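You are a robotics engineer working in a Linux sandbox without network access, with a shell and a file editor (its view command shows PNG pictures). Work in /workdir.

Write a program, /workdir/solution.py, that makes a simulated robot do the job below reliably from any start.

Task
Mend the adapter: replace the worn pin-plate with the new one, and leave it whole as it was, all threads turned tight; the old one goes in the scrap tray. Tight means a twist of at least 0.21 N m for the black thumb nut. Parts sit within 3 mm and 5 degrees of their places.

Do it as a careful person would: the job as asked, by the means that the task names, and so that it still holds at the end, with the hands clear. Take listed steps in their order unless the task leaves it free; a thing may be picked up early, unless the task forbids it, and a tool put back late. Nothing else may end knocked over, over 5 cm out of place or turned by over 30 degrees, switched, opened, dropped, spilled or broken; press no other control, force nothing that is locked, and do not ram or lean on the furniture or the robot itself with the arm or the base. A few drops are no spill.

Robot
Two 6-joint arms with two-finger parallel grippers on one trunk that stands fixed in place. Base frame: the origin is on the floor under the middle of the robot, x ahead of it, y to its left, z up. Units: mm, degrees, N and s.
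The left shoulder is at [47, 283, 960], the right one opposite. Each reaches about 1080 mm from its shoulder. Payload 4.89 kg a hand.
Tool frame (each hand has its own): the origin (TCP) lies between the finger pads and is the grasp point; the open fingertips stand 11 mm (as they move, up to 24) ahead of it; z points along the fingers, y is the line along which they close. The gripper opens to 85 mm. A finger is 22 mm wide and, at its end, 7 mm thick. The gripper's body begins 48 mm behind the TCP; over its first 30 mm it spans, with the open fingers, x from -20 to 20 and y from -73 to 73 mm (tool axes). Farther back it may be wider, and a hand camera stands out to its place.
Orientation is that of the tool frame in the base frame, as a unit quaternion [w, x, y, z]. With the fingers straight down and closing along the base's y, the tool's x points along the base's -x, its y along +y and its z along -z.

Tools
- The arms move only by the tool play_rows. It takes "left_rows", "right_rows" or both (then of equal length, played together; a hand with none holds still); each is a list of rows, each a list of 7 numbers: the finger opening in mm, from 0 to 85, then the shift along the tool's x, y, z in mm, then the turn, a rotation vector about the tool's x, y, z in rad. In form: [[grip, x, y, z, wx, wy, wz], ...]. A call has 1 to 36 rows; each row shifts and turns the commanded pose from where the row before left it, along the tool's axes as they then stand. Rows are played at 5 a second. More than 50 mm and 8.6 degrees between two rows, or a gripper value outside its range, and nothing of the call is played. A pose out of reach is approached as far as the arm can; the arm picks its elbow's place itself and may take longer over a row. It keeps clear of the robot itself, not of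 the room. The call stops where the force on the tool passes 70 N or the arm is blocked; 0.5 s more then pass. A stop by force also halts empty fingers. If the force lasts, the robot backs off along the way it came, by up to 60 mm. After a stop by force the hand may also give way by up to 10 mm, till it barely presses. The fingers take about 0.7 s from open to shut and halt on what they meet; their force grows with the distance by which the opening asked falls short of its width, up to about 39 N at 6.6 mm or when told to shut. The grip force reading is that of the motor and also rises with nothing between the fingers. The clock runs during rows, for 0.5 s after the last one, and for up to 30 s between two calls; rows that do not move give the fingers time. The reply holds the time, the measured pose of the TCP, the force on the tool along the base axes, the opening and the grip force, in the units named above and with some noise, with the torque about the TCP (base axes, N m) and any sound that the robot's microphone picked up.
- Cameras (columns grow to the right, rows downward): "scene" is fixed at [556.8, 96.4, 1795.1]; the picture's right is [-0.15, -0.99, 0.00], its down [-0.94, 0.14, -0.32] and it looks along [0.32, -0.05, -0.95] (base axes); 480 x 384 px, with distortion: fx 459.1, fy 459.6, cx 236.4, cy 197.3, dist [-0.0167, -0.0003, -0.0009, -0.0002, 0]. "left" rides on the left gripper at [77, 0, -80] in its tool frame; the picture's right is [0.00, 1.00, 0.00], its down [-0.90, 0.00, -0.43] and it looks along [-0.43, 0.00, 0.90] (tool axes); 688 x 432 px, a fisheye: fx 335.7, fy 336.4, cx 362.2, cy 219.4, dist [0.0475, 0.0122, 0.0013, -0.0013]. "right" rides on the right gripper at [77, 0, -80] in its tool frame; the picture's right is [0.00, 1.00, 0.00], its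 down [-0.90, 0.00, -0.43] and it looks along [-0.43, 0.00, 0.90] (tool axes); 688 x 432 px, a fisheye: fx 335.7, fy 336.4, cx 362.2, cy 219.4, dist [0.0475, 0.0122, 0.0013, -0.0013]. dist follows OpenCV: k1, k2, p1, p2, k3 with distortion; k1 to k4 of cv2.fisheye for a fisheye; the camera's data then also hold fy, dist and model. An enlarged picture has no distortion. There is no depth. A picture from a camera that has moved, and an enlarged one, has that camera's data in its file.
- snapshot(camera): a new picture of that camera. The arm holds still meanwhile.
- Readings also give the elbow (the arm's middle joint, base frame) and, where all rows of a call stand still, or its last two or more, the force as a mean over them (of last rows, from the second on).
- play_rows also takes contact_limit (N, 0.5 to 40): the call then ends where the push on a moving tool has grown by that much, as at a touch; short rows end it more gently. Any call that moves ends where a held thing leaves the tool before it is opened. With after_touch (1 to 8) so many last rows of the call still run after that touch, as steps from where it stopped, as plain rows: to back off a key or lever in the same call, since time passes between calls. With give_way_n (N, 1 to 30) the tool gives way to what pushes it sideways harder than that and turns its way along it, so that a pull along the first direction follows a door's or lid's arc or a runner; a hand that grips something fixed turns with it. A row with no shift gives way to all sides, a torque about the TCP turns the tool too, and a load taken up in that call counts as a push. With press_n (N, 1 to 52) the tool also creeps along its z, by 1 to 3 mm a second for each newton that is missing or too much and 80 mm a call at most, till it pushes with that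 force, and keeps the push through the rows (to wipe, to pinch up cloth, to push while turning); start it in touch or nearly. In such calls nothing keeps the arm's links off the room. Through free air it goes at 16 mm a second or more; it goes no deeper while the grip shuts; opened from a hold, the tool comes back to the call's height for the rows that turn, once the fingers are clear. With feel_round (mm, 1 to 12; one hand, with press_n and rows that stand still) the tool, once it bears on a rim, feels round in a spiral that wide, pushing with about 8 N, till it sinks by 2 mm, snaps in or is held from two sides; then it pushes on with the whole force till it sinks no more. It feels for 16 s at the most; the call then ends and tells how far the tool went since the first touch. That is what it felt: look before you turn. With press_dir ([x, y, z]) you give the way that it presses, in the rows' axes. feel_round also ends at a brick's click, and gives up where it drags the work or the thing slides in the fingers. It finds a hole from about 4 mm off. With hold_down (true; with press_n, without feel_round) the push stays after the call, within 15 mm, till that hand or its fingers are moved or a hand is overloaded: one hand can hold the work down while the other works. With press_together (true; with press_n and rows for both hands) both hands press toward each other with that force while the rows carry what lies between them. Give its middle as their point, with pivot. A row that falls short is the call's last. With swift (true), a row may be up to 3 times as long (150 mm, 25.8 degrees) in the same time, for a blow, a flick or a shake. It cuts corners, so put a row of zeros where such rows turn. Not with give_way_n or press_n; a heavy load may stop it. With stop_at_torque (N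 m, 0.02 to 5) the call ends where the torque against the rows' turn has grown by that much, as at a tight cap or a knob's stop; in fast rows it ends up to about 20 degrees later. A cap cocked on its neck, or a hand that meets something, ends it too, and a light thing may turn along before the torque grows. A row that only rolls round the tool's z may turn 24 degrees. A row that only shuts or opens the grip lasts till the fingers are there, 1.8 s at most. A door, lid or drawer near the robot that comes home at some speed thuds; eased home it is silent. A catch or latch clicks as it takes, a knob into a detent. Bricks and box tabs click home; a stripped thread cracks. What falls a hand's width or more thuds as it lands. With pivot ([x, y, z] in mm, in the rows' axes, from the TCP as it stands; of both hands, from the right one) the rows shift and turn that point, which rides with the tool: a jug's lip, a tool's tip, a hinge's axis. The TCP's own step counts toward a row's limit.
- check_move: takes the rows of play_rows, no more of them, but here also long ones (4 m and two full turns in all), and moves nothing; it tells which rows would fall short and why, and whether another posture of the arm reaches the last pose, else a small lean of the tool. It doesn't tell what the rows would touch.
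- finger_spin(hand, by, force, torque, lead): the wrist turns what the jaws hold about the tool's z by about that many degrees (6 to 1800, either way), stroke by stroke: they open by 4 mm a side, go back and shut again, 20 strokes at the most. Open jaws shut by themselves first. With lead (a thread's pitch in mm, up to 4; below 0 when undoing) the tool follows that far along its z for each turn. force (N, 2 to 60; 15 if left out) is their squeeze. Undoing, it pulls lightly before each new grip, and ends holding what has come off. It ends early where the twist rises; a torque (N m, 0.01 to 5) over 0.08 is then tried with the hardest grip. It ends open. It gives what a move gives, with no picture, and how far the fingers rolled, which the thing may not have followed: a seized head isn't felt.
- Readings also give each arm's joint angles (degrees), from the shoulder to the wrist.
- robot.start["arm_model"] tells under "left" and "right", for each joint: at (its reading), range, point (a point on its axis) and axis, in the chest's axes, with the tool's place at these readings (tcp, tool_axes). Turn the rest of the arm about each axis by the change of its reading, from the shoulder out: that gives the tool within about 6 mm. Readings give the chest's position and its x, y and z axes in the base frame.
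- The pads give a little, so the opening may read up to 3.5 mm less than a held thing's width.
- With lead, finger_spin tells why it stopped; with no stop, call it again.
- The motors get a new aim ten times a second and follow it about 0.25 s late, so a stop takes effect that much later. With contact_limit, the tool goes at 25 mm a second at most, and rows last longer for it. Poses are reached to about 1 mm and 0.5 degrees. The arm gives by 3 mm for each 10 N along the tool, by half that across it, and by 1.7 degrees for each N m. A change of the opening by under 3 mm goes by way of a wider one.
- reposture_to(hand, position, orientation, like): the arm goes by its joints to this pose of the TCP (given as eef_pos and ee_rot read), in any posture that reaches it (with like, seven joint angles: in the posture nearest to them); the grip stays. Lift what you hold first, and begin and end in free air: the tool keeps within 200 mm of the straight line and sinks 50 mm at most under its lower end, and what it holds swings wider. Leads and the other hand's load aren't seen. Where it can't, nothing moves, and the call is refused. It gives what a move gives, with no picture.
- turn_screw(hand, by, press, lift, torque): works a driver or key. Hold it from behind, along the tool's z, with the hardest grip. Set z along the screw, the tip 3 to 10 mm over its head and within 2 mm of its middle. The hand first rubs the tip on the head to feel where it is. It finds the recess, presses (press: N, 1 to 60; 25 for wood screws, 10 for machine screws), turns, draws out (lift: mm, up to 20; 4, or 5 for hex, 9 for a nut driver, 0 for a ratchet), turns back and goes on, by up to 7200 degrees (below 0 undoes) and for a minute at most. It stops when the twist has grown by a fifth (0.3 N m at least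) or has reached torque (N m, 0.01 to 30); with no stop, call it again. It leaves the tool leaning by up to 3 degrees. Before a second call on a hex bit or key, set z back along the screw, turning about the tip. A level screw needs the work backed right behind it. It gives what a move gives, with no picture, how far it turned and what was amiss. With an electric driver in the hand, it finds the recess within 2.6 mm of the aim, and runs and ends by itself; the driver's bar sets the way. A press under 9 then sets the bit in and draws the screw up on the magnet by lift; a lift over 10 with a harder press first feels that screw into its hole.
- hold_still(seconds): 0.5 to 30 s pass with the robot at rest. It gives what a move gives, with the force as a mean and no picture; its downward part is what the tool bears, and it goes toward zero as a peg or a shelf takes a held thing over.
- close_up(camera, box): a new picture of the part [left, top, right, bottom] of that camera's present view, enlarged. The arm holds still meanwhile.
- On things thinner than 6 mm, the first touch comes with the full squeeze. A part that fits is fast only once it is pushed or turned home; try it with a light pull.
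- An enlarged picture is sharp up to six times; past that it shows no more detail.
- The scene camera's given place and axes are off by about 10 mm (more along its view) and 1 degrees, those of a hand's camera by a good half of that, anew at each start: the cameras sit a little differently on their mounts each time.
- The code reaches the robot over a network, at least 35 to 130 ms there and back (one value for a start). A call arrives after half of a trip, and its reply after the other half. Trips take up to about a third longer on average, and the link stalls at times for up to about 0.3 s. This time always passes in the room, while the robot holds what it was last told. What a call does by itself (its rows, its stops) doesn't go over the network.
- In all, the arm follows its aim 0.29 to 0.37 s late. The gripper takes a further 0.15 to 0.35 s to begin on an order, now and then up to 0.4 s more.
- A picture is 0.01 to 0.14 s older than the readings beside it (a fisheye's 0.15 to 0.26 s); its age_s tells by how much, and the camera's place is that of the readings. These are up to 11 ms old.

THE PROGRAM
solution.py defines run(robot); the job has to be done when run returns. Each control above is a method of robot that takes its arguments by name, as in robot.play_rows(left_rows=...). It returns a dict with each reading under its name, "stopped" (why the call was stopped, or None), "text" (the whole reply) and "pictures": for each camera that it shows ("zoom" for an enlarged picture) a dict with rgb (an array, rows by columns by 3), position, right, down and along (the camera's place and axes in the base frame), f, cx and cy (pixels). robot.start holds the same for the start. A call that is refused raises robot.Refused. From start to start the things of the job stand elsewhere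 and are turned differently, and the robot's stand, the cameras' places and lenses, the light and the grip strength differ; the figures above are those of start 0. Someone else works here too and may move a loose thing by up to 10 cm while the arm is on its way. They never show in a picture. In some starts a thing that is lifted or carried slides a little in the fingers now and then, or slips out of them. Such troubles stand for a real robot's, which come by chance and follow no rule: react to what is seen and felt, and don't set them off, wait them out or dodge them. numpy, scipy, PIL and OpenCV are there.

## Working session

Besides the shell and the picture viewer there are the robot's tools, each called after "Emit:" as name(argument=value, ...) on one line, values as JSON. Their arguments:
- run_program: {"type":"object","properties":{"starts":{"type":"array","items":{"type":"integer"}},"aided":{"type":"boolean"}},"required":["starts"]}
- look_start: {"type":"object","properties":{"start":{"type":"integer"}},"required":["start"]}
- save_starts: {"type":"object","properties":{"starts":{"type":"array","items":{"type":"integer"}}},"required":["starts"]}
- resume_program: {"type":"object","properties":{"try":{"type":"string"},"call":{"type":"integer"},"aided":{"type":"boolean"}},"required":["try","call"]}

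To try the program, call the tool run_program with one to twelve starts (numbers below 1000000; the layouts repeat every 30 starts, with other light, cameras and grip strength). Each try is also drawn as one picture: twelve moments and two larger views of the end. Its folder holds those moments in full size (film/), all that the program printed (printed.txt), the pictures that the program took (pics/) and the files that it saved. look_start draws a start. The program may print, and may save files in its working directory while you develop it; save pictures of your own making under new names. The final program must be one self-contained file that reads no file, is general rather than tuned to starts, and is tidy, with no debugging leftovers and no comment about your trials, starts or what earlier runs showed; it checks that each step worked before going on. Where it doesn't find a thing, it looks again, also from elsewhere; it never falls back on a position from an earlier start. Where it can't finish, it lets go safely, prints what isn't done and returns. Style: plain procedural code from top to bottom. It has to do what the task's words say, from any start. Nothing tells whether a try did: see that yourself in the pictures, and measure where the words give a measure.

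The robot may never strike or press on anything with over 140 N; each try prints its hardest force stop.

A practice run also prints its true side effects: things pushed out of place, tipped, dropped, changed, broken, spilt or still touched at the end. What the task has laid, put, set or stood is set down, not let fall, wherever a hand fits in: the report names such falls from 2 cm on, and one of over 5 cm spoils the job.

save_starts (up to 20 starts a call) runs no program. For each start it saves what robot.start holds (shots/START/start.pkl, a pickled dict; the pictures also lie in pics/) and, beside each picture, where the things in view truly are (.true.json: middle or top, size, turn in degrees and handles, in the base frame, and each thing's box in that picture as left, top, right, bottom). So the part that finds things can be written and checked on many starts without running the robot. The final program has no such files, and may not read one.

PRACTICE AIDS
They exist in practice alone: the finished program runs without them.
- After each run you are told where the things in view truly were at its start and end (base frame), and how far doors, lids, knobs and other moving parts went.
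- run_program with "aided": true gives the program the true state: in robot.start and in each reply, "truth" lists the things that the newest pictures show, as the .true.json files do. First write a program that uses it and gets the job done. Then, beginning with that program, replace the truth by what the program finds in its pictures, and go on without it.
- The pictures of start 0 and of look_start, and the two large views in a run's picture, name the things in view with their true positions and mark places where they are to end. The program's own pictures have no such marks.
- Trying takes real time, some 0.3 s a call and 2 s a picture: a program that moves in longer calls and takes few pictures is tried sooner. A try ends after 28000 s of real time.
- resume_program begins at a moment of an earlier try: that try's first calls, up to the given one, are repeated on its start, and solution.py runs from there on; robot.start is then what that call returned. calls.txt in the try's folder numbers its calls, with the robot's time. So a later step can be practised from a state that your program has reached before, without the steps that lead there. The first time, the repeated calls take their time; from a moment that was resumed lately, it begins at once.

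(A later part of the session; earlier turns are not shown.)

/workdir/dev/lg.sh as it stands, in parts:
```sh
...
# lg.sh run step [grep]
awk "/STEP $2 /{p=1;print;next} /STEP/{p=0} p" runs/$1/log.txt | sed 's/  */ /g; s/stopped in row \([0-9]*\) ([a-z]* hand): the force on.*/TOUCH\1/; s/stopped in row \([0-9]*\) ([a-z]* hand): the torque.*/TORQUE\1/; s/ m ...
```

Emit:
run_program(starts=[6,7,8,12,13,15,19,21,22,23], aided=true)

```text
start 6: the program ran to its end; ended at 1212 s after 682 calls; force stops 0; side effects: none; picture: runs/015_start6/film.png
truly, at the start (base frame, mm): pin-plate middle [825.0, 383.0, 751.0], turned 18.0 degrees; white guide plate middle [835.0, 55.0, 811.0], turned -90.0 degrees; green reference board middle [835.0, 55.0, 819.0], turned -90.0 degrees; red hold-down bridge middle [835.0, 55.0, 828.0], turned -90.0 degrees; black thumb nut middle [835.0, 111.0, 852.0], turned -90.0 degrees; black thumb nut middle [835.0, -1.0, 852.0], turned -90.0 degrees; worn pin-plate middle [835.0, 55.0, 801.0], turned -90.0 degrees; scrap tray top [845.0, -255.0, 744.0], turned -90.0 degrees; scrap tray middle [845.0, -255.0, 757.0], turned -90.0 degrees
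truly, at the end (base frame, mm): pin-plate middle [825.0, 383.0, 751.0], turned 18.0 degrees; white guide plate middle [710.0, -4.0, 749.0], turned -90.0 degrees; green reference board middle [717.0, 281.0, 747.0], turned -90.0 degrees; red hold-down bridge middle [658.0, 330.0, 756.0], turned -90.0 degrees; black thumb nut middle [705.0, 205.0, 748.0], turned -157.0 degrees; black thumb nut middle [690.0, 127.0, 748.0], turned -75.0 degrees; worn pin-plate middle [835.0, 55.0, 801.0], turned -90.0 degrees; scrap tray top [845.0, -255.0, 744.0], turned -90.0 degrees
Trying again: the second nut has slipped out of the fingers.
Trying again: the guide plate has slipped out of the fingers.
Trying again: the fingers cannot get at the board.
Trying again: the fingers cannot get at the board.
Trying again: the fingers cannot get at the board.
Trying again: the board is nowhere to be seen.
Trying again: the fingers cannot get at the board.
Trying again: there is no room on the bench for the board.
Trying again: there is no room on the bench for the board.
Trying again: there is no room on the bench for the board.
Trying again: there is no room on the bench for the board.
Trying again: there is no room on the bench for the board.
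Trying again: there is no room on the bench for the board.
Trying again: there is no room on the bench for the board.
Trying again: there is no room on the bench for the board.
Trying again: there is no room on the bench for the board.
Trying again: the board could not be put in place.
Trying again: there is no room on the bench for the guide plate.
Trying again: there is no room on the bench for the guide plate.
Trying again: there is no room on the bench for the guide plate.
Trying again: there is no room on the bench for the guide plate.
Trying again: there is no room on the bench for the guide plate.
Trying again: there is no room on the bench for the guide plate.
Trying again: there is no room on the bench for the guide plate.
Trying again: there is no room on the bench for the guide plate.
Trying again: there is no room on the bench for the guide plate.
Trying again: there is no room on the bench for the guide plate.
Trying again: there is no room on the bench for the guide plate.
Trying again: there is no room on the bench for the guide plate.
Stopped: the guide plate could not be put in place. Not done: take off the guide plate; take off the worn pin-plate; fit the new pin-plate; fit the guide plate; fit the board; fit the bridge; fit the second nut; fit the first nut; check the adapter; put the worn pin-plate in the scrap tray

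start 7: the program ran to its end; ended at 1498 s after 757 calls; force stops 0; side effects: none; picture: runs/015_start7/film.png
truly, at the start (base frame, mm): pin-plate middle [883.0, 294.0, 751.0], turned -102.0 degrees; white guide plate middle [835.0, 105.0, 811.0], turned -90.0 degrees; green reference board middle [835.0, 105.0, 819.0], turned -90.0 degrees; red hold-down bridge middle [835.0, 105.0, 828.0], turned -90.0 degrees; black thumb nut middle [835.0, 161.0, 852.0], turned -90.0 degrees; black thumb nut middle [835.0, 49.0, 852.0], turned -90.0 degrees; worn pin-plate middle [835.0, 105.0, 801.0], turned -90.0 degrees; scrap tray top [845.0, -205.0, 744.0], turned -90.0 degrees; scrap tray middle [845.0, -205.0, 757.0], turned -90.0 degrees; white weighing cup middle [360.0, 710.0, 930.0], turned 0.0 degrees; adapter base middle [833.0, 105.0, 798.0], turned -90.0 degrees
truly, at the end (base frame, mm): pin-plate middle [835.0, 106.0, 801.0], turned -90.0 degrees; white guide plate middle [835.0, 106.0, 811.0], turned -91.0 degrees; green reference board middle [835.0, 106.0, 819.0], turned -91.0 degrees; red hold-down bridge middle [835.0, 104.0, 828.0], turned -90.0 degrees; black thumb nut middle [835.0, 161.0, 852.0], turned -78.0 degrees; black thumb nut middle [835.0, 49.0, 852.0], turned -45.0 degrees; worn pin-plate middle [683.0, -73.0, 751.0], turned -90.0 degrees; scrap tray top [845.0, -205.0, 744.0], turned -90.0 degrees
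Trying again: the worn pin-plate has slipped out of the fingers.
The second nut takes 0.40 N m.
Trying again: the first nut has slipped out of the fingers.
Trying again: the first nut is not to be seen.
Trying again: the first nut has slipped out of the fingers.
The first nut has not gone on; it is gripped anew.
The first nut has not gone on; it is gripped anew.
The first nut has not gone on; it is gripped anew.
Trying again: the first nut is not to be seen.
Trying again: the first nut is not to be seen.
Trying again: the first nut is not to be seen.
The first nut has not gone on; it is gripped anew.
The first nut takes 0.37 N m.
Stopped: the first nut could not be put in place. Not done: fit the first nut; check the adapter; put the worn pin-plate in the scrap tray

start 8: the program ran to its end; ended at 1788 s after 849 calls; force stops 16, the hardest at 135 N; side effects: none; picture: runs/015_start8/film.png
truly, at the start (base frame, mm): pin-plate middle [795.0, 421.0, 751.0], turned 105.0 degrees; white guide plate middle [835.0, 105.0, 811.0], turned -90.0 degrees; green reference board middle [835.0, 105.0, 819.0], turned -90.0 degrees; red hold-down bridge middle [835.0, 105.0, 828.0], turned -90.0 degrees; black thumb nut middle [835.0, 161.0, 852.0], turned -90.0 degrees; black thumb nut middle [835.0, 49.0, 852.0], turned -90.0 degrees; worn pin-plate middle [835.0, 105.0, 801.0], turned -90.0 degrees; scrap tray top [845.0, -205.0, 744.0], turned -90.0 degrees; scrap tray middle [845.0, -205.0, 757.0], turned -90.0 degrees; adapter base middle [833.0, 105.0, 798.0], turned -90.0 degrees
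truly, at the end (base frame, mm): pin-plate middle [795.0, 421.0, 751.0], turned 105.0 degrees; white guide plate middle [721.0, 51.0, 749.0], turned -92.0 degrees; green reference board middle [692.0, 625.0, 747.0], turned 180.0 degrees; red hold-down bridge middle [657.0, 381.0, 756.0], turned -90.0 degrees; black thumb nut middle [705.0, 252.0, 748.0], turned -9.0 degrees; black thumb nut middle [688.0, 177.0, 748.0], turned -154.0 degrees; worn pin-plate middle [835.0, 105.0, 801.0], turned -90.0 degrees; scrap tray top [845.0, -205.0, 744.0], turned -90.0 degrees
: the board could not be put in place.
Trying again: the left arm stopped: stopped in row 7 (left hand): the force on the tool passed its limit at 132 N (the readings are from after the stop); the commanded pose is now the measured one.
Trying again: the left arm stopped: stopped in row 7 (left hand): the force on the tool passed its limit at 82 N (the readings are from after the stop); the commanded pose is now the measured one.
Trying again: the left arm stopped: stopped in row 7 (left hand): the force on the tool passed its limit at 135 N (the readings are from after the stop); the commanded pose is now the measured one.
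Trying again: the left arm stopped: stopped in row 7 (left hand): the force on the tool passed its limit at 96 N (the readings are from after the stop); the commanded pose is now the measured one.
Trying again: the left arm stopped: stopped in row 7 (left hand): the force on the tool passed its limit at 81 N (the readings are from after the stop); the commanded pose is now the measured one.
Trying again: the left arm stopped: stopped in row 6 (left hand): the force on the tool passed its limit at 70 N (the readings are from after the stop); the commanded pose is now the measured one.
Trying again: the left arm stopped: stopped in row 7 (left hand): the force on the tool passed its limit at 83 N (the readings are from after the stop); the commanded pose is now the measured one.
Trying again: the left arm stopped: stopped in row 6 (left hand): the force on the tool passed its limit at 70 N (the readings are from after the stop); the commanded pose is now the measured one.
Trying again: the left arm stopped: stopped in row 7 (left hand): the force on the tool passed its limit at 98 N (the readings are from after the stop); the commanded pose is now the measured one.
Trying again: the left arm stopped: stopped in row 7 (left hand): the force on the tool passed its limit at 118 N (the readings are from after the stop); the commanded pose is now the measured one.
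Trying again: the left arm stopped: stopped in row 7 (left hand): the force on the tool passed its limit at 82 N (the readings are from after the stop); the commanded pose is now the measured one.
Stopped: the guide plate could not be put in place. Not done: take off the guide plate; take off the worn pin-plate; fit the new pin-plate; fit the guide plate; fit the board; fit the bridge; fit the second nut; fit the first nut; check the adapter; put the worn pin-plate in the scrap tray

start 12: the program ran to its end; ended at 1542 s after 722 calls; force stops 0; side effects: none; picture: runs/015_start12/film.png
truly, at the start (base frame, mm): pin-plate middle [773.0, 341.0, 751.0], turned -176.0 degrees; white guide plate middle [835.0, 105.0, 811.0], turned -90.0 degrees; green reference board middle [835.0, 105.0, 819.0], turned -90.0 degrees; red hold-down bridge middle [835.0, 105.0, 828.0], turned -90.0 degrees; black thumb nut middle [835.0, 161.0, 852.0], turned -90.0 degrees; black thumb nut middle [835.0, 49.0, 852.0], turned -90.0 degrees; worn pin-plate middle [835.0, 105.0, 801.0], turned -90.0 degrees; scrap tray top [845.0, -205.0, 744.0], turned -90.0 degrees; white weighing cup middle [360.0, 710.0, 930.0], turned 0.0 degrees
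truly, at the end (base frame, mm): pin-plate middle [773.0, 341.0, 751.0], turned -176.0 degrees; white guide plate middle [763.0, 417.0, 760.0], turned -89.0 degrees; green reference board middle [776.0, 255.0, 747.0], turned -90.0 degrees; red hold-down bridge middle [655.0, 470.0, 756.0], turned -90.0 degrees; black thumb nut middle [710.0, 246.0, 748.0], turned 35.0 degrees; black thumb nut middle [713.0, 100.0, 748.0], turned -152.0 degrees; worn pin-plate middle [835.0, 105.0, 801.0], turned -90.0 degrees; scrap tray top [845.0, -205.0, 744.0], turned -90.0 degrees
Trying again: the first nut has slipped out of the fingers.
Trying again: the first nut is not to be seen.
Trying again: the first nut is not to be seen.
Trying again: the first nut is not to be seen.
Trying again: the bridge has slipped out of the fingers.
Trying again: the guide plate has slipped out of the fingers.
Trying again: the fingers cannot get at the board.
Trying again: the fingers cannot get at the board.
Trying again: the fingers cannot get at the board.
Trying again: the fingers cannot get at the board.
Trying again: the fingers cannot get at the board.
Trying again: the fingers cannot get at the board.
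Trying again: the fingers cannot get at the board.
Trying again: the fingers cannot get at the board.
Trying again: the fingers cannot get at the board.
Trying again: the fingers cannot get at the board.
Trying again: the fingers cannot get at the board.
Trying again: the fingers cannot get at the board.
Trying again: the fingers cannot get at the board.
Trying again: there is no room on the bench for the board.
Trying again: the board could not be put in place.
Trying again: the board has slipped out of the fingers.
Trying again: the guide plate is not to be seen.
Trying again: the guide plate is not to be seen.
Trying again: the guide plate is not to be seen.
Trying again: the guide plate is not to be seen.
Trying again: the guide plate is not to be seen.
Trying again: the guide plate is not to be seen.
Trying again: the guide plate is not to be seen.
Trying again: the guide plate is not to be seen.
Trying again: the guide plate is not to be seen.
Trying again: the guide plate is not to be seen.
Trying again: the guide plate is not to be seen.
Stopped: the guide plate could not be put in place. Not done: take off the guide plate; take off the worn pin-plate; fit the new pin-plate; fit the guide plate; fit the board; fit the bridge; fit the second nut; fit the first nut; check the adapter; put the worn pin-plate in the scrap tray

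start 13: the program ran to its end; ended at 1165 s after 558 calls; force stops 0; side effects: none; picture: runs/015_start13/film.png
truly, at the start (base frame, mm): pin-plate middle [882.0, 492.0, 751.0], turned -125.0 degrees; white guide plate middle [835.0, 155.0, 811.0], turned -90.0 degrees; green reference board middle [835.0, 155.0, 819.0], turned -90.0 degrees; red hold-down bridge middle [835.0, 155.0, 828.0], turned -90.0 degrees; black thumb nut middle [835.0, 211.0, 852.0], turned -90.0 degrees; black thumb nut middle [835.0, 99.0, 852.0], turned -90.0 degrees; worn pin-plate middle [835.0, 155.0, 801.0], turned -90.0 degrees; scrap tray top [845.0, -155.0, 744.0], turned -90.0 degrees; white weighing cup middle [360.0, 760.0, 930.0], turned 0.0 degrees
truly, at the end (base frame, mm): pin-plate middle [835.0, 156.0, 801.0], turned -91.0 degrees; white guide plate middle [835.0, 155.0, 811.0], turned -90.0 degrees; green reference board middle [835.0, 155.0, 819.0], turned -90.0 degrees; red hold-down bridge middle [835.0, 155.0, 828.0], turned -90.0 degrees; black thumb nut middle [835.0, 211.0, 852.0], turned -47.0 degrees; black thumb nut middle [835.0, 99.0, 852.0], turned -116.0 degrees; worn pin-plate middle [845.0, -157.0, 755.0], turned -90.0 degrees; scrap tray top [845.0, -155.0, 744.0], turned -90.0 degrees
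Trying again: the second nut has slipped out of the fingers.
Trying again: the second nut is not to be seen.
Trying again: the second nut is not to be seen.
Trying again: the bridge has slipped out of the fingers.
The second nut takes 0.35 N m.
The first nut takes 0.36 N m.
Trying again: the worn pin-plate has slipped out of the fingers.
The adapter is mended and tight, and the worn pin-plate is in the scrap tray.

start 15: the program ran to its end; ended at 1497 s after 663 calls; force stops 0; side effects: none; picture: runs/015_start15/film.png
truly, at the start (base frame, mm): pin-plate middle [866.0, 326.0, 751.0], turned -106.0 degrees; white guide plate middle [835.0, 105.0, 811.0], turned -90.0 degrees; green reference board middle [835.0, 105.0, 819.0], turned -90.0 degrees; red hold-down bridge middle [835.0, 105.0, 828.0], turned -90.0 degrees; black thumb nut middle [835.0, 161.0, 852.0], turned -90.0 degrees; black thumb nut middle [835.0, 49.0, 852.0], turned -90.0 degrees; worn pin-plate middle [835.0, 105.0, 801.0], turned -90.0 degrees; scrap tray top [845.0, -205.0, 744.0], turned -90.0 degrees; scrap tray middle [845.0, -205.0, 757.0], turned -90.0 degrees; white weighing cup middle [360.0, 710.0, 930.0], turned 0.0 degrees
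truly, at the end (base frame, mm): pin-plate middle [866.0, 326.0, 751.0], turned -106.0 degrees; white guide plate middle [835.0, 105.0, 811.0], turned -90.0 degrees; green reference board middle [835.0, 105.0, 819.0], turned -90.0 degrees; red hold-down bridge middle [835.0, 105.0, 828.0], turned -90.0 degrees; black thumb nut middle [704.0, 256.0, 748.0], turned 74.0 degrees; black thumb nut middle [687.0, 334.0, 748.0], turned -153.0 degrees; worn pin-plate middle [835.0, 105.0, 801.0], turned -90.0 degrees; scrap tray top [845.0, -205.0, 744.0], turned -90.0 degrees
Trying again: the first nut has slipped out of the fingers.
Trying again: the bridge has slipped out of the fingers.
Trying again: the fingers cannot get at the bridge.
Trying again: the bridge is nowhere to be seen.
Trying again: the bridge is nowhere to be seen.
Trying again: the bridge is nowhere to be seen.
Trying again: the bridge is nowhere to be seen.
Trying again: the bridge is nowhere to be seen.
Trying again: the bridge is nowhere to be seen.
Trying again: the bridge is nowhere to be seen.
Trying again: the bridge is nowhere to be seen.
Trying again: the bridge is nowhere to be seen.
Trying again: the fingers cannot get at the bridge.
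Trying again: the bridge is nowhere to be seen.
Trying again: the bridge is nowhere to be seen.
Stopped: the bridge could not be put in place. Not done: take off the bridge; take off the guide plate; take off the worn pin-plate; fit the new pin-plate; fit the guide plate; fit the board; fit the bridge; fit the second nut; fit the first nut; check the adapter; put the worn pin-plate in the scrap tray

start 19: the program ran to its end; ended at 1204 s after 553 calls; force stops 0; side effects: none; picture: runs/015_start19/film.png
truly, at the start (base frame, mm): pin-plate middle [847.0, 318.0, 751.0], turned -8.0 degrees; white guide plate middle [885.0, 155.0, 811.0], turned -90.0 degrees; green reference board middle [885.0, 155.0, 819.0], turned -90.0 degrees; red hold-down bridge middle [885.0, 155.0, 828.0], turned -90.0 degrees; black thumb nut middle [885.0, 211.0, 852.0], turned -90.0 degrees; black thumb nut middle [885.0, 99.0, 852.0], turned -90.0 degrees; worn pin-plate middle [885.0, 155.0, 801.0], turned -90.0 degrees; scrap tray top [895.0, -155.0, 744.0], turned -90.0 degrees; white weighing cup middle [410.0, 760.0, 930.0], turned 0.0 degrees
truly, at the end (base frame, mm): pin-plate middle [885.0, 155.0, 801.0], turned -90.0 degrees; white guide plate middle [885.0, 155.0, 811.0], turned -90.0 degrees; green reference board middle [885.0, 155.0, 819.0], turned -90.0 degrees; red hold-down bridge middle [838.0, 153.0, 794.0], turned -87.0 degrees; black thumb nut middle [711.0, 290.0, 748.0], turned -163.0 degrees; black thumb nut middle [715.0, 370.0, 748.0], turned -156.0 degrees; worn pin-plate middle [736.0, -18.0, 751.0], turned -90.0 degrees; scrap tray top [895.0, -155.0, 744.0], turned -90.0 degrees
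Trying again: the bridge has slipped out of the fingers.
Trying again: the bridge is not to be seen.
Trying again: the new pin-plate has slipped out of the fingers.
Trying again: the bridge has slipped out of the fingers.
Trying again: the fingers cannot get at the bridge.
Trying again: the bridge is nowhere to be seen.
Trying again: the fingers cannot get at the bridge.
Trying again: the fingers cannot get at the bridge.
Trying again: the bridge is nowhere to be seen.
Trying again: the bridge is nowhere to be seen.
Trying again: the fingers cannot get at the bridge.
Trying again: the fingers cannot get at the bridge.
Trying again: the fingers cannot get at the bridge.
Trying again: the fingers cannot get at the bridge.
Trying again: the bridge is nowhere to be seen.
Trying again: the fingers cannot get at the bridge.
Trying again: the bridge is nowhere to be seen.
Stopped: the bridge could not be put in place. Not done: fit the bridge; fit the second nut; fit the first nut; check the adapter; put the worn pin-plate in the scrap tray

start 21: the program ran to its end; ended at 12522 s after 6319 calls; force stops 0; side effects: none; picture: runs/015_start21/film.png
truly, at the start (base frame, mm): pin-plate middle [815.0, 344.0, 751.0], turned -50.0 degrees; white guide plate middle [885.0, 105.0, 811.0], turned -90.0 degrees; green reference board middle [885.0, 105.0, 819.0], turned -90.0 degrees; red hold-down bridge middle [885.0, 105.0, 828.0], turned -90.0 degrees; black thumb nut middle [885.0, 161.0, 852.0], turned -90.0 degrees; black thumb nut middle [885.0, 49.0, 852.0], turned -90.0 degrees; worn pin-plate middle [885.0, 105.0, 801.0], turned -90.0 degrees; scrap tray top [895.0, -205.0, 744.0], turned -90.0 degrees; white weighing cup middle [410.0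, 710.0, 930.0], turned 0.0 degrees
truly, at the end (base frame, mm): pin-plate middle [812.0, 344.0, 751.0], turned -51.0 degrees; white guide plate middle [905.0, 243.0, 771.0], turned -92.0 degrees; green reference board middle [905.0, 246.0, 778.0], turned -93.0 degrees; red hold-down bridge middle [763.0, 45.0, 756.0], turned -90.0 degrees; black thumb nut middle [755.0, 255.0, 748.0], turned -160.0 degrees; black thumb nut middle [738.0, 177.0, 748.0], turned -165.0 degrees; worn pin-plate middle [885.0, 105.0, 801.0], turned -90.0 degrees; scrap tray top [895.0, -205.0, 744.0], turned -90.0 degrees
o be seen.
Trying again: the fingers cannot get at the board.
Trying again: the board is not to be seen.
Trying again: the fingers cannot get at the board.
Trying again: the fingers cannot get at the board.
Trying again: the fingers cannot get at the board.
Trying again: the fingers cannot get at the board.
Trying again: the board is nowhere to be seen.
Trying again: the fingers cannot get at the board.
Trying again: the board is nowhere to be seen.
Trying again: the fingers cannot get at the board.
Trying again: the board is not to be seen.
Trying again: the fingers cannot get at the board.
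Trying again: the board is not to be seen.
Trying again: the board is nowhere to be seen.
Trying again: the board could not be put in place.
Trying again: the board is nowhere to be seen.
Trying again: the fingers cannot get at the board.
Trying again: the board is nowhere to be seen.
Trying again: the fingers cannot get at the board.
Trying again: the board is nowhere to be seen.
Trying again: the board is not to be seen.
Trying again: the fingers cannot get at the board.
Trying again: the fingers cannot get at the board.
Trying again: the board is nowhere to be seen.
Trying again: the board is not to be seen.
Trying again: the board is nowhere to be seen.
Trying again: the board is nowhere to be seen.
Trying again: the fingers cannot get at the board.
Trying again: the board is not to be seen.
Trying again: the board is nowhere to be seen.
Trying again: the board could not be put in place.
Trying again: the board is not to be seen.
Trying again: the board is nowhere to be seen.
Trying again: the board is not to be seen.
Trying again: the board is nowhere to be seen.
Trying again: the fingers cannot get at the board.
Trying again: the fingers cannot get at the board.
Trying again: the board is nowhere to be seen.
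Trying again: the fingers cannot get at the board.
Trying again: the board is nowhere to be seen.
Trying again: the fingers cannot get at the board.
Trying again: the board is not to be seen.
Trying again: the board is not to be seen.
Trying again: the board is not to be seen.
Trying again: the board is nowhere to be seen.
Trying again: the board could not be put in place.
Stopped: the guide plate could not be put in place. Not done: take off the guide plate; take off the worn pin-plate; fit the new pin-plate; fit the guide plate; fit the board; fit the bridge; fit the second nut; fit the first nut; check the adapter; put the worn pin-plate in the scrap tray

start 22: the program ran to its end; ended at 5405 s after 2773 calls; force stops 0; side effects: none; picture: runs/015_start22/film.png
truly, at the start (base frame, mm): pin-plate middle [871.0, 456.0, 751.0], turned 69.0 degrees; white guide plate middle [885.0, 105.0, 811.0], turned -90.0 degrees; green reference board middle [885.0, 105.0, 819.0], turned -90.0 degrees; red hold-down bridge middle [885.0, 105.0, 828.0], turned -90.0 degrees; black thumb nut middle [885.0, 161.0, 852.0], turned -90.0 degrees; black thumb nut middle [885.0, 49.0, 852.0], turned -90.0 degrees; worn pin-plate middle [885.0, 105.0, 801.0], turned -90.0 degrees; scrap tray top [895.0, -205.0, 744.0], turned -90.0 degrees
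truly, at the end (base frame, mm): pin-plate middle [871.0, 456.0, 751.0], turned 69.0 degrees; white guide plate middle [794.0, 62.0, 749.0], turned -95.0 degrees; green reference board middle [794.0, 63.0, 757.0], turned -95.0 degrees; red hold-down bridge middle [708.0, 380.0, 756.0], turned -91.0 degrees; black thumb nut middle [755.0, 255.0, 748.0], turned -161.0 degrees; black thumb nut middle [737.0, 177.0, 748.0], turned -162.0 degrees; worn pin-plate middle [885.0, 105.0, 801.0], turned -90.0 degrees; scrap tray top [895.0, -205.0, 744.0], turned -90.0 degrees
t at the board.
Trying again: the fingers cannot get at the board.
Trying again: the fingers cannot get at the board.
Trying again: the fingers cannot get at the board.
Trying again: the fingers cannot get at the board.
Trying again: the fingers cannot get at the board.
Trying again: the fingers cannot get at the board.
Trying again: the fingers cannot get at the board.
Trying again: the fingers cannot get at the board.
Trying again: the fingers cannot get at the board.
Trying again: the fingers cannot get at the board.
Trying again: the fingers cannot get at the board.
Trying again: the fingers cannot get at the board.
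Trying again: the board could not be put in place.
Trying again: the fingers cannot get at the board.
Trying again: the fingers cannot get at the board.
Trying again: the fingers cannot get at the board.
Trying again: the fingers cannot get at the board.
Trying again: the fingers cannot get at the board.
Trying again: the fingers cannot get at the board.
Trying again: the fingers cannot get at the board.
Trying again: the fingers cannot get at the board.
Trying again: the fingers cannot get at the board.
Trying again: the fingers cannot get at the board.
Trying again: the fingers cannot get at the board.
Trying again: the fingers cannot get at the board.
Trying again: the fingers cannot get at the board.
Trying again: the fingers cannot get at the board.
Trying again: the board could not be put in place.
Trying again: the fingers cannot get at the board.
Trying again: the fingers cannot get at the board.
Trying again: the fingers cannot get at the board.
Trying again: the fingers cannot get at the board.
Trying again: the fingers cannot get at the board.
Trying again: the fingers cannot get at the board.
Trying again: the fingers cannot get at the board.
Trying again: the fingers cannot get at the board.
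Trying again: the fingers cannot get at the board.
Trying again: the fingers cannot get at the board.
Trying again: the fingers cannot get at the board.
Trying again: the fingers cannot get at the board.
Trying again: the fingers cannot get at the board.
Trying again: the fingers cannot get at the board.
Trying again: the board could not be put in place.
Stopped: the guide plate could not be put in place. Not done: take off the guide plate; take off the worn pin-plate; fit the new pin-plate; fit the guide plate; fit the board; fit the bridge; fit the second nut; fit the first nut; check the adapter; put the worn pin-plate in the scrap tray

start 23: the program ran to its end; ended at 960 s after 453 calls; force stops 0; side effects: none; picture: runs/015_start23/film.png
truly, at the start (base frame, mm): pin-plate middle [926.0, 373.0, 751.0], turned 119.0 degrees; white guide plate middle [885.0, 105.0, 811.0], turned -90.0 degrees; green reference board middle [885.0, 105.0, 819.0], turned -90.0 degrees; red hold-down bridge middle [885.0, 105.0, 828.0], turned -90.0 degrees; black thumb nut middle [885.0, 161.0, 852.0], turned -90.0 degrees; black thumb nut middle [885.0, 49.0, 852.0], turned -90.0 degrees; worn pin-plate middle [885.0, 105.0, 801.0], turned -90.0 degrees; scrap tray top [895.0, -205.0, 744.0], turned -90.0 degrees; scrap tray middle [895.0, -205.0, 757.0], turned -90.0 degrees
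truly, at the end (base frame, mm): pin-plate middle [885.0, 105.0, 801.0], turned -90.0 degrees; white guide plate middle [885.0, 105.0, 811.0], turned -90.0 degrees; green reference board middle [885.0, 105.0, 819.0], turned -90.0 degrees; red hold-down bridge middle [886.0, 105.0, 828.0], turned -90.0 degrees; black thumb nut middle [885.0, 161.0, 852.0], turned -46.0 degrees; black thumb nut middle [885.0, 49.0, 852.0], turned -41.0 degrees; worn pin-plate middle [878.0, -188.0, 755.0], turned -89.0 degrees; scrap tray top [895.0, -205.0, 744.0], turned -90.0 degrees; white weighing cup middle [410.0, 710.0, 930.0], turned 0.0 degrees
Trying again: the worn pin-plate has slipped out of the fingers.
Trying again: the bridge has slipped out of the fingers.
The second nut takes 0.35 N m.
The first nut takes 0.36 N m.
Trying again: the worn pin-plate has slipped out of the fingers.
The adapter is mended and tight, and the worn pin-plate is in the scrap tray.
```

```bash
cd /workdir; for s in 6 7 8 12 13 15 19 21 22 23; do echo "== $s"; grep -E "DROP|EXAMINE|END" runs/015_start$s/log.txt | sed 's/  */ /g; s/,//g; s/\.0\b//g' | cut -c1-190 | head -${N:-12}; done
```

```text
== 6
 65 143.6 DROPPLAN {3 5 14}
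 121 269 DROP row 13 of 36
 137 293 EXAMINE 010 second nut [766.22 58.15] False ([705 205 748] -157 0) ([747 50 748] -175 180) 34s
 151 319.7 EXAMINE 011 second nut [745. 47.5] True [746.01 50.31 747.8 ] yaw 10 tilt 170 q 0.91 ([705 205 748] -157 0) ([747 50 748] -175 180) 35s
 181 381.2 EXAMINE 016 second nut [692.53 284.5 ] True [694.66 292.64 754.7 ] yaw 1 tilt 89 q 0.86 ([705 205 748] -157 0) ([695 293 755] 0 90) 35s
 230 478.8 DROP row 7 of 14
 246 503.1 EXAMINE 025 guide plate [700.45 -8.64] True [709.48 -4. 749.09] yaw 90 tilt 11 q 0.89 ([710 -4 749] -90 0) 28s
 260 530 EXAMINE 027 board [700.42 -8.64] True [713.18 -4.14 748.29] yaw 91 tilt 9 q 0.92 ([710 -4 757] -90 0) 32s
 274 557.1 EXAMINE 029 board [713.3 -4.13] True [713.54 -3.99 748.32] yaw 90 tilt 8 q 0.88 ([710 -4 757] -90 0) 34s
 288 584 EXAMINE 031 board [713.65 -3.99] True [713.87 -3.94 748.09] yaw 90 tilt 7 q 0.91 ([710 -4 757] -90 0) 41s
 302 610.8 EXAMINE 033 board [713.96 -3.94] False ([710 -4 757] -90 0) 46s
 324 663.7 EXAMINE 035 board [713.96 -3.94] True [714.09 -3.9 747.88] yaw 90 tilt 7 q 0.90 ([710 -4 757] -90 0) 33s
== 7
 67 147.2 DROPPLAN {12 14 6}
 179 375 DROP row 11 of 16
 195 400.3 EXAMINE 019 worn pin-plate [683.5 -71.33] True [683.09 -73.06 746.73] yaw 90 tilt 0 q 0.96 ([683 -73 751] -90 0) 38s
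 358 721.5 DROP row 4 of 16
 374 743.5 EXAMINE 043 first nut [739.89 231.89] False ([718 204 748] 146 180) ([835 49 852] -45 0) 42s
 388 769.8 EXAMINE 044 first nut [715. 202.5] True [800.06 183.1 806.32] yaw -159 tilt 42 q 0.73 ([718 204 748] 146 180) ([835 49 852] -45 0) 27s
 405 798.9 EXAMINE 047 first nut [795.53 186.03] False ([718 204 748] 146 180) ([835 49 852] -45 0) 28s
 419 824.4 EXAMINE 048 first nut [715. 202.5] True [716.37 203.89 744.29] yaw -148 tilt 25 q 0.92 ([718 204 748] 146 180) ([835 49 852] -45 0) 35s
 451 882.3 EXAMINE 055 first nut [713.8 308.16] True [713.26 310.84 745.05] yaw -140 tilt 24 q 0.97 ([715 311 748] 83 180) ([835 49 852] -45 0) 38s
 586 1142.4 EXAMINE 091 first nut [705. 255.] True [706.27 256.81 748.83] yaw 175 tilt 167 q 0.90 36s
 603 1173.1 EXAMINE 094 first nut [708.03 256.55] True [706.35 256.54 749.13] yaw 123 tilt 161 q 0.90 36s
 620 1205 EXAMINE 097 first nut [708.88 256.06] True [706.18 256.39 748.71] yaw 98 tilt 162 q 0.89 34s
== 8
 65 147.8 DROPPLAN {2 11 5}
 65 147.8 DROP row 31 of 36
 82 179.8 EXAMINE 007 first nut [706.04 254.08] True [710.56 247.61 748.69] yaw 43 tilt 22 q 0.96 ([712 248 748] -158 0) ([835 49 852] -90 0) 29s
 99 210.8 EXAMINE 010 first nut [707.6 247.98] True [838.53 161.25 859.63] yaw 90 tilt 0 q 0.80 ([712 248 748] -158 0) ([835 49 852] -90 0) 30s
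 117 239.5 EXAMINE 014 first nut [839.11 160.97] True [708.37 244.4 754.97] yaw 141 tilt 115 q 0.88 ([712 248 748] -158 0) ([835 49 852] -90 0) 27s
 151 311.9 EXAMINE 020 first nut [704.97 173. ] True [703.7 153.99 748.39] yaw -82 tilt 16 q 0.98 ([705 154 748] 77 0) ([835 49 852] -90 0) 30s
 248 526 DROP row 6 of 14
 264 551.5 EXAMINE 032 guide plate [700.17 42.12] True [841.74 105.1 794.16] yaw 88 tilt 22 q 0.94 ([721 52 749] -90 0) 34s
 278 579 EXAMINE 034 board [700.12 42.1 ] False ([720 52 757] -90 0) 36s
 292 609.7 EXAMINE 035 board [720. 42.5] True [720.11 51.66 751.8 ] yaw -89 tilt 180 q 0.92 ([720 52 757] -90 0) 40s
 306 636.8 EXAMINE 037 board [720.11 51.66] True [719.87 51.74 752.05] yaw -89 tilt 180 q 0.91 ([720 52 757] -90 0) 48s
 320 665.2 EXAMINE 039 board [719.87 51.74] True [729.75 52.06 750.46] yaw 91 tilt 16 q 0.82 ([720 52 757] -90 0) 30s
== 12
 64 148.1 DROPPLAN {2 4 5}
 64 148.1 DROP row 23 of 36
 81 177.2 EXAMINE 007 first nut [737.21 225.87] True [747.93 218.92 754.45] yaw 29 tilt 148 q 0.76 ([747 219 748] -97 0) ([835 49 852] -90 0) 28s
 98 208.2 EXAMINE 010 first nut [752.1 219.27] True [745.58 218.97 747.85] yaw 1 tilt 22 q 0.96 ([747 219 748] -97 0) ([835 49 852] -90 0) 30s
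 115 239.6 EXAMINE 013 first nut [742.61 219.47] True [748.41 219.92 755.23] yaw 94 tilt 144 q 0.77 ([747 219 748] -97 0) ([835 49 852] -90 0) 27s
 145 301.6 EXAMINE 018 first nut [664.98 154.5 ] True [664.19 169.17 749.19] yaw 90 tilt 23 q 0.94 ([666 169 748] 132 0) ([835 49 852] -90 0) 30s
 162 333.2 EXAMINE 021 first nut [661.15 169.72] True [663. 168.85 748.66] yaw 13 tilt 35 q 0.80 ([666 169 748] 132 0) ([835 49 852] -90 0) 28s
 241 519.6 DROP row 1 of 21
 257 544 EXAMINE 031 bridge [809.9 156.13] True [834.52 104.67 828.72] yaw 90 tilt 0 q 0.95 ([835 105 828] -90 0) 39s
 283 608.3 DROP row 13 of 21
 299 635.8 EXAMINE 038 guide plate [751.45 463.99] True [762.62 417.38 760.9 ] yaw 91 tilt 15 q 0.87 ([763 417 760] -89 9) 34s
 313 665.2 EXAMINE 040 board [751.51 464.05] True [762.57 417.95 762.11] yaw 91 tilt 9 q 0.93 ([763 419 768] -89 9) 37s
== 13
 66 146.6 DROPPLAN {10 3 14}
 121 271.2 DROP row 28 of 36
 138 301.5 EXAMINE 010 second nut [729.25 364.29] False ([705 305 748] -165 0) ([739 340 748] -123 0) 35s
 152 325.5 EXAMINE 011 second nut [740. 342.5] True [737.76 338.95 748.22] yaw 87 tilt 20 q 0.96 ([705 305 748] -165 0) ([739 340 748] -123 0) 32s
 169 356.2 EXAMINE 014 second nut [735.29 337.87] False ([705 305 748] -165 0) ([739 340 748] -123 0) 31s
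 183 380.8 EXAMINE 015 second nut [740. 342.5] True [736.71 339.76 749. ] yaw 58 tilt 27 q 0.87 ([705 305 748] -165 0) ([739 340 748] -123 0) 33s
 200 412.2 EXAMINE 018 second nut [733.18 340.63] True [737.46 339.13 749.32] yaw 52 tilt 16 q 0.98 ([705 305 748] -165 0) ([739 340 748] -123 0) 30s
 313 658 DROP row 10 of 20
 329 683 EXAMINE 041 bridge [792. 223.54] False ([768 267 756] -103 0) 46s
 343 715.3 EXAMINE 042 bridge [770. 265.] False ([768 267 756] -103 0) 58s
 355 743.7 EXAMINE 043 bridge [787.5 325. ] True [767.51 265.99 756.06] yaw 77 tilt 0 q 0.94 ([768 267 756] -103 0) 61s
 526 1100.7 DROP row 8 of 15
== 15
 67 149.8 DROPPLAN {2 12 5}
 67 149.8 DROP row 16 of 36
 84 177.3 EXAMINE 007 first nut [765.76 210.14] True [771.7 209.95 756.38] yaw -98 tilt 135 q 0.91 ([772 210 756] 104 133) ([835 49 852] -90 0) 28s
 211 457.5 EXAMINE 026 bridge [834.83 104.45] True [1083.72 -269.03 846.05] yaw 125 tilt 28 q 0.88 ([835 105 828] -90 0) 43s
 243 530.9 EXAMINE 040 bridge [1076.25 -270. ] False ([835 105 828] -90 0) 2s
 285 627.9 EXAMINE 055 bridge [1076.25 -270. ] False ([835 105 828] -90 0) 3s
 323 718.5 EXAMINE 068 bridge [1076.25 -270. ] False ([835 105 828] -90 0) 2s
 337 748.8 EXAMINE 069 bridge [1076.25 -270. ] False ([835 105 828] -90 0) 1s
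 379 847.5 EXAMINE 084 bridge [1076.25 -270. ] False ([835 105 828] -90 0) 3s
 421 943.5 EXAMINE 099 bridge [1076.25 -270. ] False ([835 105 828] -90 0) 3s
 463 1040.7 EXAMINE 114 bridge [1076.25 -270. ] False ([835 105 828] -90 0) 4s
 505 1138.5 EXAMINE 129 bridge [1076.25 -270. ] False ([835 105 828] -90 0) 3s
== 19
 64 144.4 DROPPLAN {10 4 7}
 137 305.8 DROP row 9 of 13
 153 330.7 EXAMINE 013 bridge [765.6 171.78] False ([766 173 756] -91 0) 36s
 167 361.2 EXAMINE 014 bridge [770. 167.5] False ([766 173 756] -91 0) 41s
 179 385.6 EXAMINE 015 bridge [767.5 105. ] False ([766 173 756] -91 0) 45s
 193 416.1 EXAMINE 016 bridge [770. 177.5] True [875.58 146.35 861.01] yaw -105 tilt 171 q 0.81 ([766 173 756] -91 0) 34s
 210 452.4 EXAMINE 019 bridge [876.7 148.64] True [765.57 172.38 756.74] yaw 89 tilt 0 q 0.91 ([766 173 756] -91 0) 37s
 262 557.6 DROP row 15 of 21
 278 582.5 EXAMINE 029 new pin-plate [885.79 155.7 ] True [842.76 172.7 790.58] yaw 134 tilt 17 q 0.91 ([842 173 794] -46 18) 42s
 327 688.8 DROP row 10 of 15
 343 713.5 EXAMINE 043 bridge [883.54 154.31] True [838.07 152.72 794.94] yaw 93 tilt 180 q 0.93 ([838 153 794] -87 180) 55s
 357 744.2 EXAMINE 045 bridge [838.07 152.72] False ([838 153 794] -87 180) 54s
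== 21
 66 148.6 DROPPLAN {12 5 14}
 157 342.8 DROP row 6 of 19
 173 367.9 EXAMINE 016 guide plate [906.72 291.82] True [1039.66 222. 787.57] yaw -50 tilt 35 q 0.82 ([906 258 769] -92 17) 38s
 187 394.3 EXAMINE 018 board [906.74 291.91] False ([906 261 776] -93 17) 36s
 201 423.3 EXAMINE 019 board [927.5 255. ] False ([906 261 776] -93 17) 32s
 215 452.4 EXAMINE 020 board [927.5 277.5] False ([906 261 776] -93 17) 31s
 229 482.2 EXAMINE 021 board [922.5 242.5] True [940.98 215.82 764.55] yaw 99 tilt 119 q 0.74 ([906 261 776] -93 17) 30s
 243 506.8 EXAMINE 023 board [941.66 215.98] False ([906 261 776] -93 17) 33s
 257 536.1 EXAMINE 024 board [925. 257.5] False ([906 261 776] -93 17) 29s
 271 564.5 EXAMINE 025 board [925. 277.5] False ([906 261 776] -93 17) 35s
 285 593.7 EXAMINE 026 board [925. 240.] False ([906 261 776] -93 17) 33s
 297 615.9 EXAMINE 027 board [917.5 272.5] False ([906 261 776] -93 17) 50s
== 22
 65 146.3 DROPPLAN {8 11 5}
 156 344.2 DROP row 5 of 14
 172 368 EXAMINE 016 guide plate [761.03 48.37] True [885. 106.61 801.57] yaw 90 tilt 14 q 0.97 ([794 62 749] -95 0) 32s
 186 395.4 EXAMINE 018 board [761.01 48.36] False ([794 63 757] -95 0) 33s
 200 426.3 EXAMINE 019 board [797.5 57.5] True [794.7 63.29 754. ] yaw -93 tilt 170 q 0.91 ([794 63 757] -95 0) 35s
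 214 454.3 EXAMINE 021 board [794.56 63.29] True [794.34 63.28 754.27] yaw -94 tilt 173 q 0.89 ([794 63 757] -95 0) 35s
 228 481.7 EXAMINE 023 board [794.25 63.27] True [795.43 63.23 752.79] yaw -93 tilt 173 q 0.88 ([794 63 757] -95 0) 28s
 242 509.6 EXAMINE 025 board [795.33 63.21] True [794.62 63.33 753.55] yaw -93 tilt 171 q 0.87 ([794 63 757] -95 0) 36s
 256 537.3 EXAMINE 027 board [794.5 63.31] True [795.6 63.22 752.63] yaw -93 tilt 173 q 0.86 ([794 63 757] -95 0) 37s
 270 564.7 EXAMINE 029 board [795.5 63.19] True [793.73 63.38 755.45] yaw -94 tilt 169 q 0.88 ([794 63 757] -95 0) 43s
 284 591.7 EXAMINE 031 board [793.57 63.38] True [795.11 63.45 753.2 ] yaw -93 tilt 171 q 0.88 ([794 63 757] -95 0) 42s
 298 620.1 EXAMINE 033 board [795. 63.43] True [795.5 63.28 752.85] yaw -93 tilt 172 q 0.89 ([794 63 757] -95 0) 31s
== 23
 67 148.5 DROPPLAN {10 6 14}
 172 376.8 DROP row 4 of 15
 188 400.8 EXAMINE 019 worn pin-plate [791. 2.97] True [835.27 48.61 784.95] yaw 89 tilt 0 q 0.99 ([835 49 789] -91 0) 39s
 255 550.1 DROP row 13 of 17
 271 575.8 EXAMINE 033 bridge [885.76 104.68] True [880.49 105.96 866.85] yaw 88 tilt 12 q 0.95 ([881 106 866] -92 12) 53s
 438 924.5 DROP row 8 of 13
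 452 944.8 EXAMINE 053 worn pin-plate [ 895.78 -205.97] True [ 880.03 -188.39 751.12] yaw 90 tilt 15 q 0.89 ([878 -188 755] -89 0) 46s
 453 959.6 END wall 1640
```

```bash
cd /workdir && grep -H -B2 "left the tool" runs/0*/log.txt | sed 's/  */ /g; s/,//g; s/runs.//; s/.log.txt//' | cut -c1-170; ls runs/015*/x*.pkl | wc -l; du -sh runs
```

```text
011_start16- 167 334.7 move align l 3 [884.6 105.0 854.6] [90.1 0.2 0.1] q -77.7 F [0.8 -0.1 -0.1] Mz 0.03 w 35.0
011_start16- 168 336.7 set_grip close_on l 3 [884.6 105.0 854.7] [90.1 0.3 0.2] q -77.7 F [-0.8 -0.2 0.4] Mz 0.01 w 24.1
011_start16: 169 339.0 move lower l 12 [885.1 105.0 888.7] [90.1 0.3 0.2] q -77.7 F [-0.7 0.0 -0.9] Mz -0.03 w 0.0 stopped in row 10 (left hand): the held thing left the 
--
011_start18- 294 515.1 move align l 3 [833.5 314.9 782.0] [90.5 -0.2 -0. ] q -91.7 F [0.1 -0.5 0.1] Mz 0.0 w 34.7
011_start18- 295 516.8 set_grip close_on l 3 [833.5 315.0 782.1] [90.5 -0.2 -0. ] q -91.7 F [0.4 0.7 0.6] Mz 0.01 w 24.0
011_start18: 296 518.8 travel hover l 18 [842.1 276.0 876.9] [90.5 -0.1 -0.1] q -88.8 F [0.7 -0.1 -0.2] Mz 0.02 w 0.0 stopped in row 8 (left hand): the held thing left th
--
012_start20- 157 340.1 move align l 3 [885.0 105.1 824.6] [90.5 0. -0.3] q -77.3 F [0.3 0.6 0.8] Mz -0.01 w 65.0
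012_start20- 158 342.0 set_grip close_on l 3 [884.9 105.1 824.7] [90.5 0. -0.2] q -77.3 F [0.5 -0.5 -0.6] Mz -0.01 w 53.8
012_start20: 159 345.1 move lower l 14 [884.7 105.1 875.4] [90.5 0. -0.3] q -77.3 F [0.2 -0.2 -0.7] Mz 0.01 w 0.0 stopped in row 13 (left hand): the held thing left the t
--
012_start5- 397 745.3 FIT 053 measure_held first nut 0.74 1 [ 838.11 160.93 860.83 0.5 -0.2 -112.38] d [ 0.24 2.31 -0.1 0. -0. -0. ] ([836.0 162.0 865.0] -7.0 2) ([835.0 
012_start5- 397 745.3 PRINT The first nut has not gone on; it is gripped anew.
012_start5: 398 751.9 travel park l 36 [728.3 227.6 898.5] [149.7 -0.1 -0.2] q -25.3 F [0.3 -0.4 0.2] Mz 0.03 w 0.0 stopped in row 28 (left hand): the held thing left the
--
012_start5- 437 816.6 travel find l 7 [833.1 160.5 889.7] [160.8 0.3 -0.2] q -10.0 F [7.5 -7.6 -7.4] Mz 0.1 w 30.0
012_start5- 438 816.6 FIT 059 adopt base 0.62 4 [1073.31 77.13 740.15 0. 0. 172.75] d [-278.18 -66.15 0. 0. 0. 27.75] ([791.0 188.0 805.0] -35.0 5)
012_start5: 439 820.6 travel hover l 13 [915.2 129.6 898.6] [160.5 0.5 0.3] q -9.0 F [0.7 -0.1 -0.8] Mz -0.02 w 0.0 stopped in row 7 (left hand): the held thing left the 
--
015_start12- 529 1119.4 travel park l 33 [732.4 -127.4 812.6] [89.9 -0.2 0.3] q -59.9 F [-0.2 -0.3 0.2] Mz -0.03 w 22.2
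015_start12- 530 1119.4 FIT 076 measure_held board 0.88 1 [ 730.34 -127.27 779.9 0.09 -0.08 89.87] d [-0.03 0.02 0.05 -0.01 -0.14 -0.13] ([730.0 -127.0 786.0] -90.0 0)
015_start12: 532 1125.5 travel park l 23 [777.4 253.8 813.2] [90. -0.2 0.3] q -87.6 F [0.7 -0.3 0.2] Mz 0.01 w 0.1 heard: thud stopped in row 23 (left hand): the held thi
--
015_start15- 180 399.3 move reach_round l 9 [835.2 104.3 857.2] [89.7 0.1 -0.1] q -77.4 F [0.2 0.9 0.4] Mz 0.01 w 34.9
015_start15- 181 401.2 set_grip close_on l 3 [835.2 104.3 857.3] [89.7 0.1 -0.1] q -77.4 F [-0.5 -0.1 -0.2] Mz -0.01 w 24.0
015_start15: 182 404.1 move lower l 14 [835.0 104.5 893.1] [89.7 0.1 -0.1] q -77.3 F [0.3 0.0 0.7] Mz -0.01 w 0.0 stopped in row 12 (left hand): the held thing left the t
--
015_start7- 433 855.8 FIT 053 measure_held first nut 0.67 30 [717.12 309.44 785.77 -24.28 -0.43 132.31] d [ 2.81 -2.23 4.16 14.91 18.85 2.66] ([717.0 315.0 798.0] 66.0 16
015_start7- 435 858.9 move set_down l 6 [714.9 303.7 816.2] [89.9 15.8 -0. ] q -85.7 F [0.2 -0.1 -0.8] Mz 0.02 w 26.8
015_start7: 436 860.0 move lower l 12 [713.9 304.0 812.1] [89.9 15.8 -0. ] q -85.8 F [-0.3 0.4 1.3] Mz -0.01 w 0.3 stopped in row 3 (left hand): the held thing left the t
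746
5.4G	runs
```

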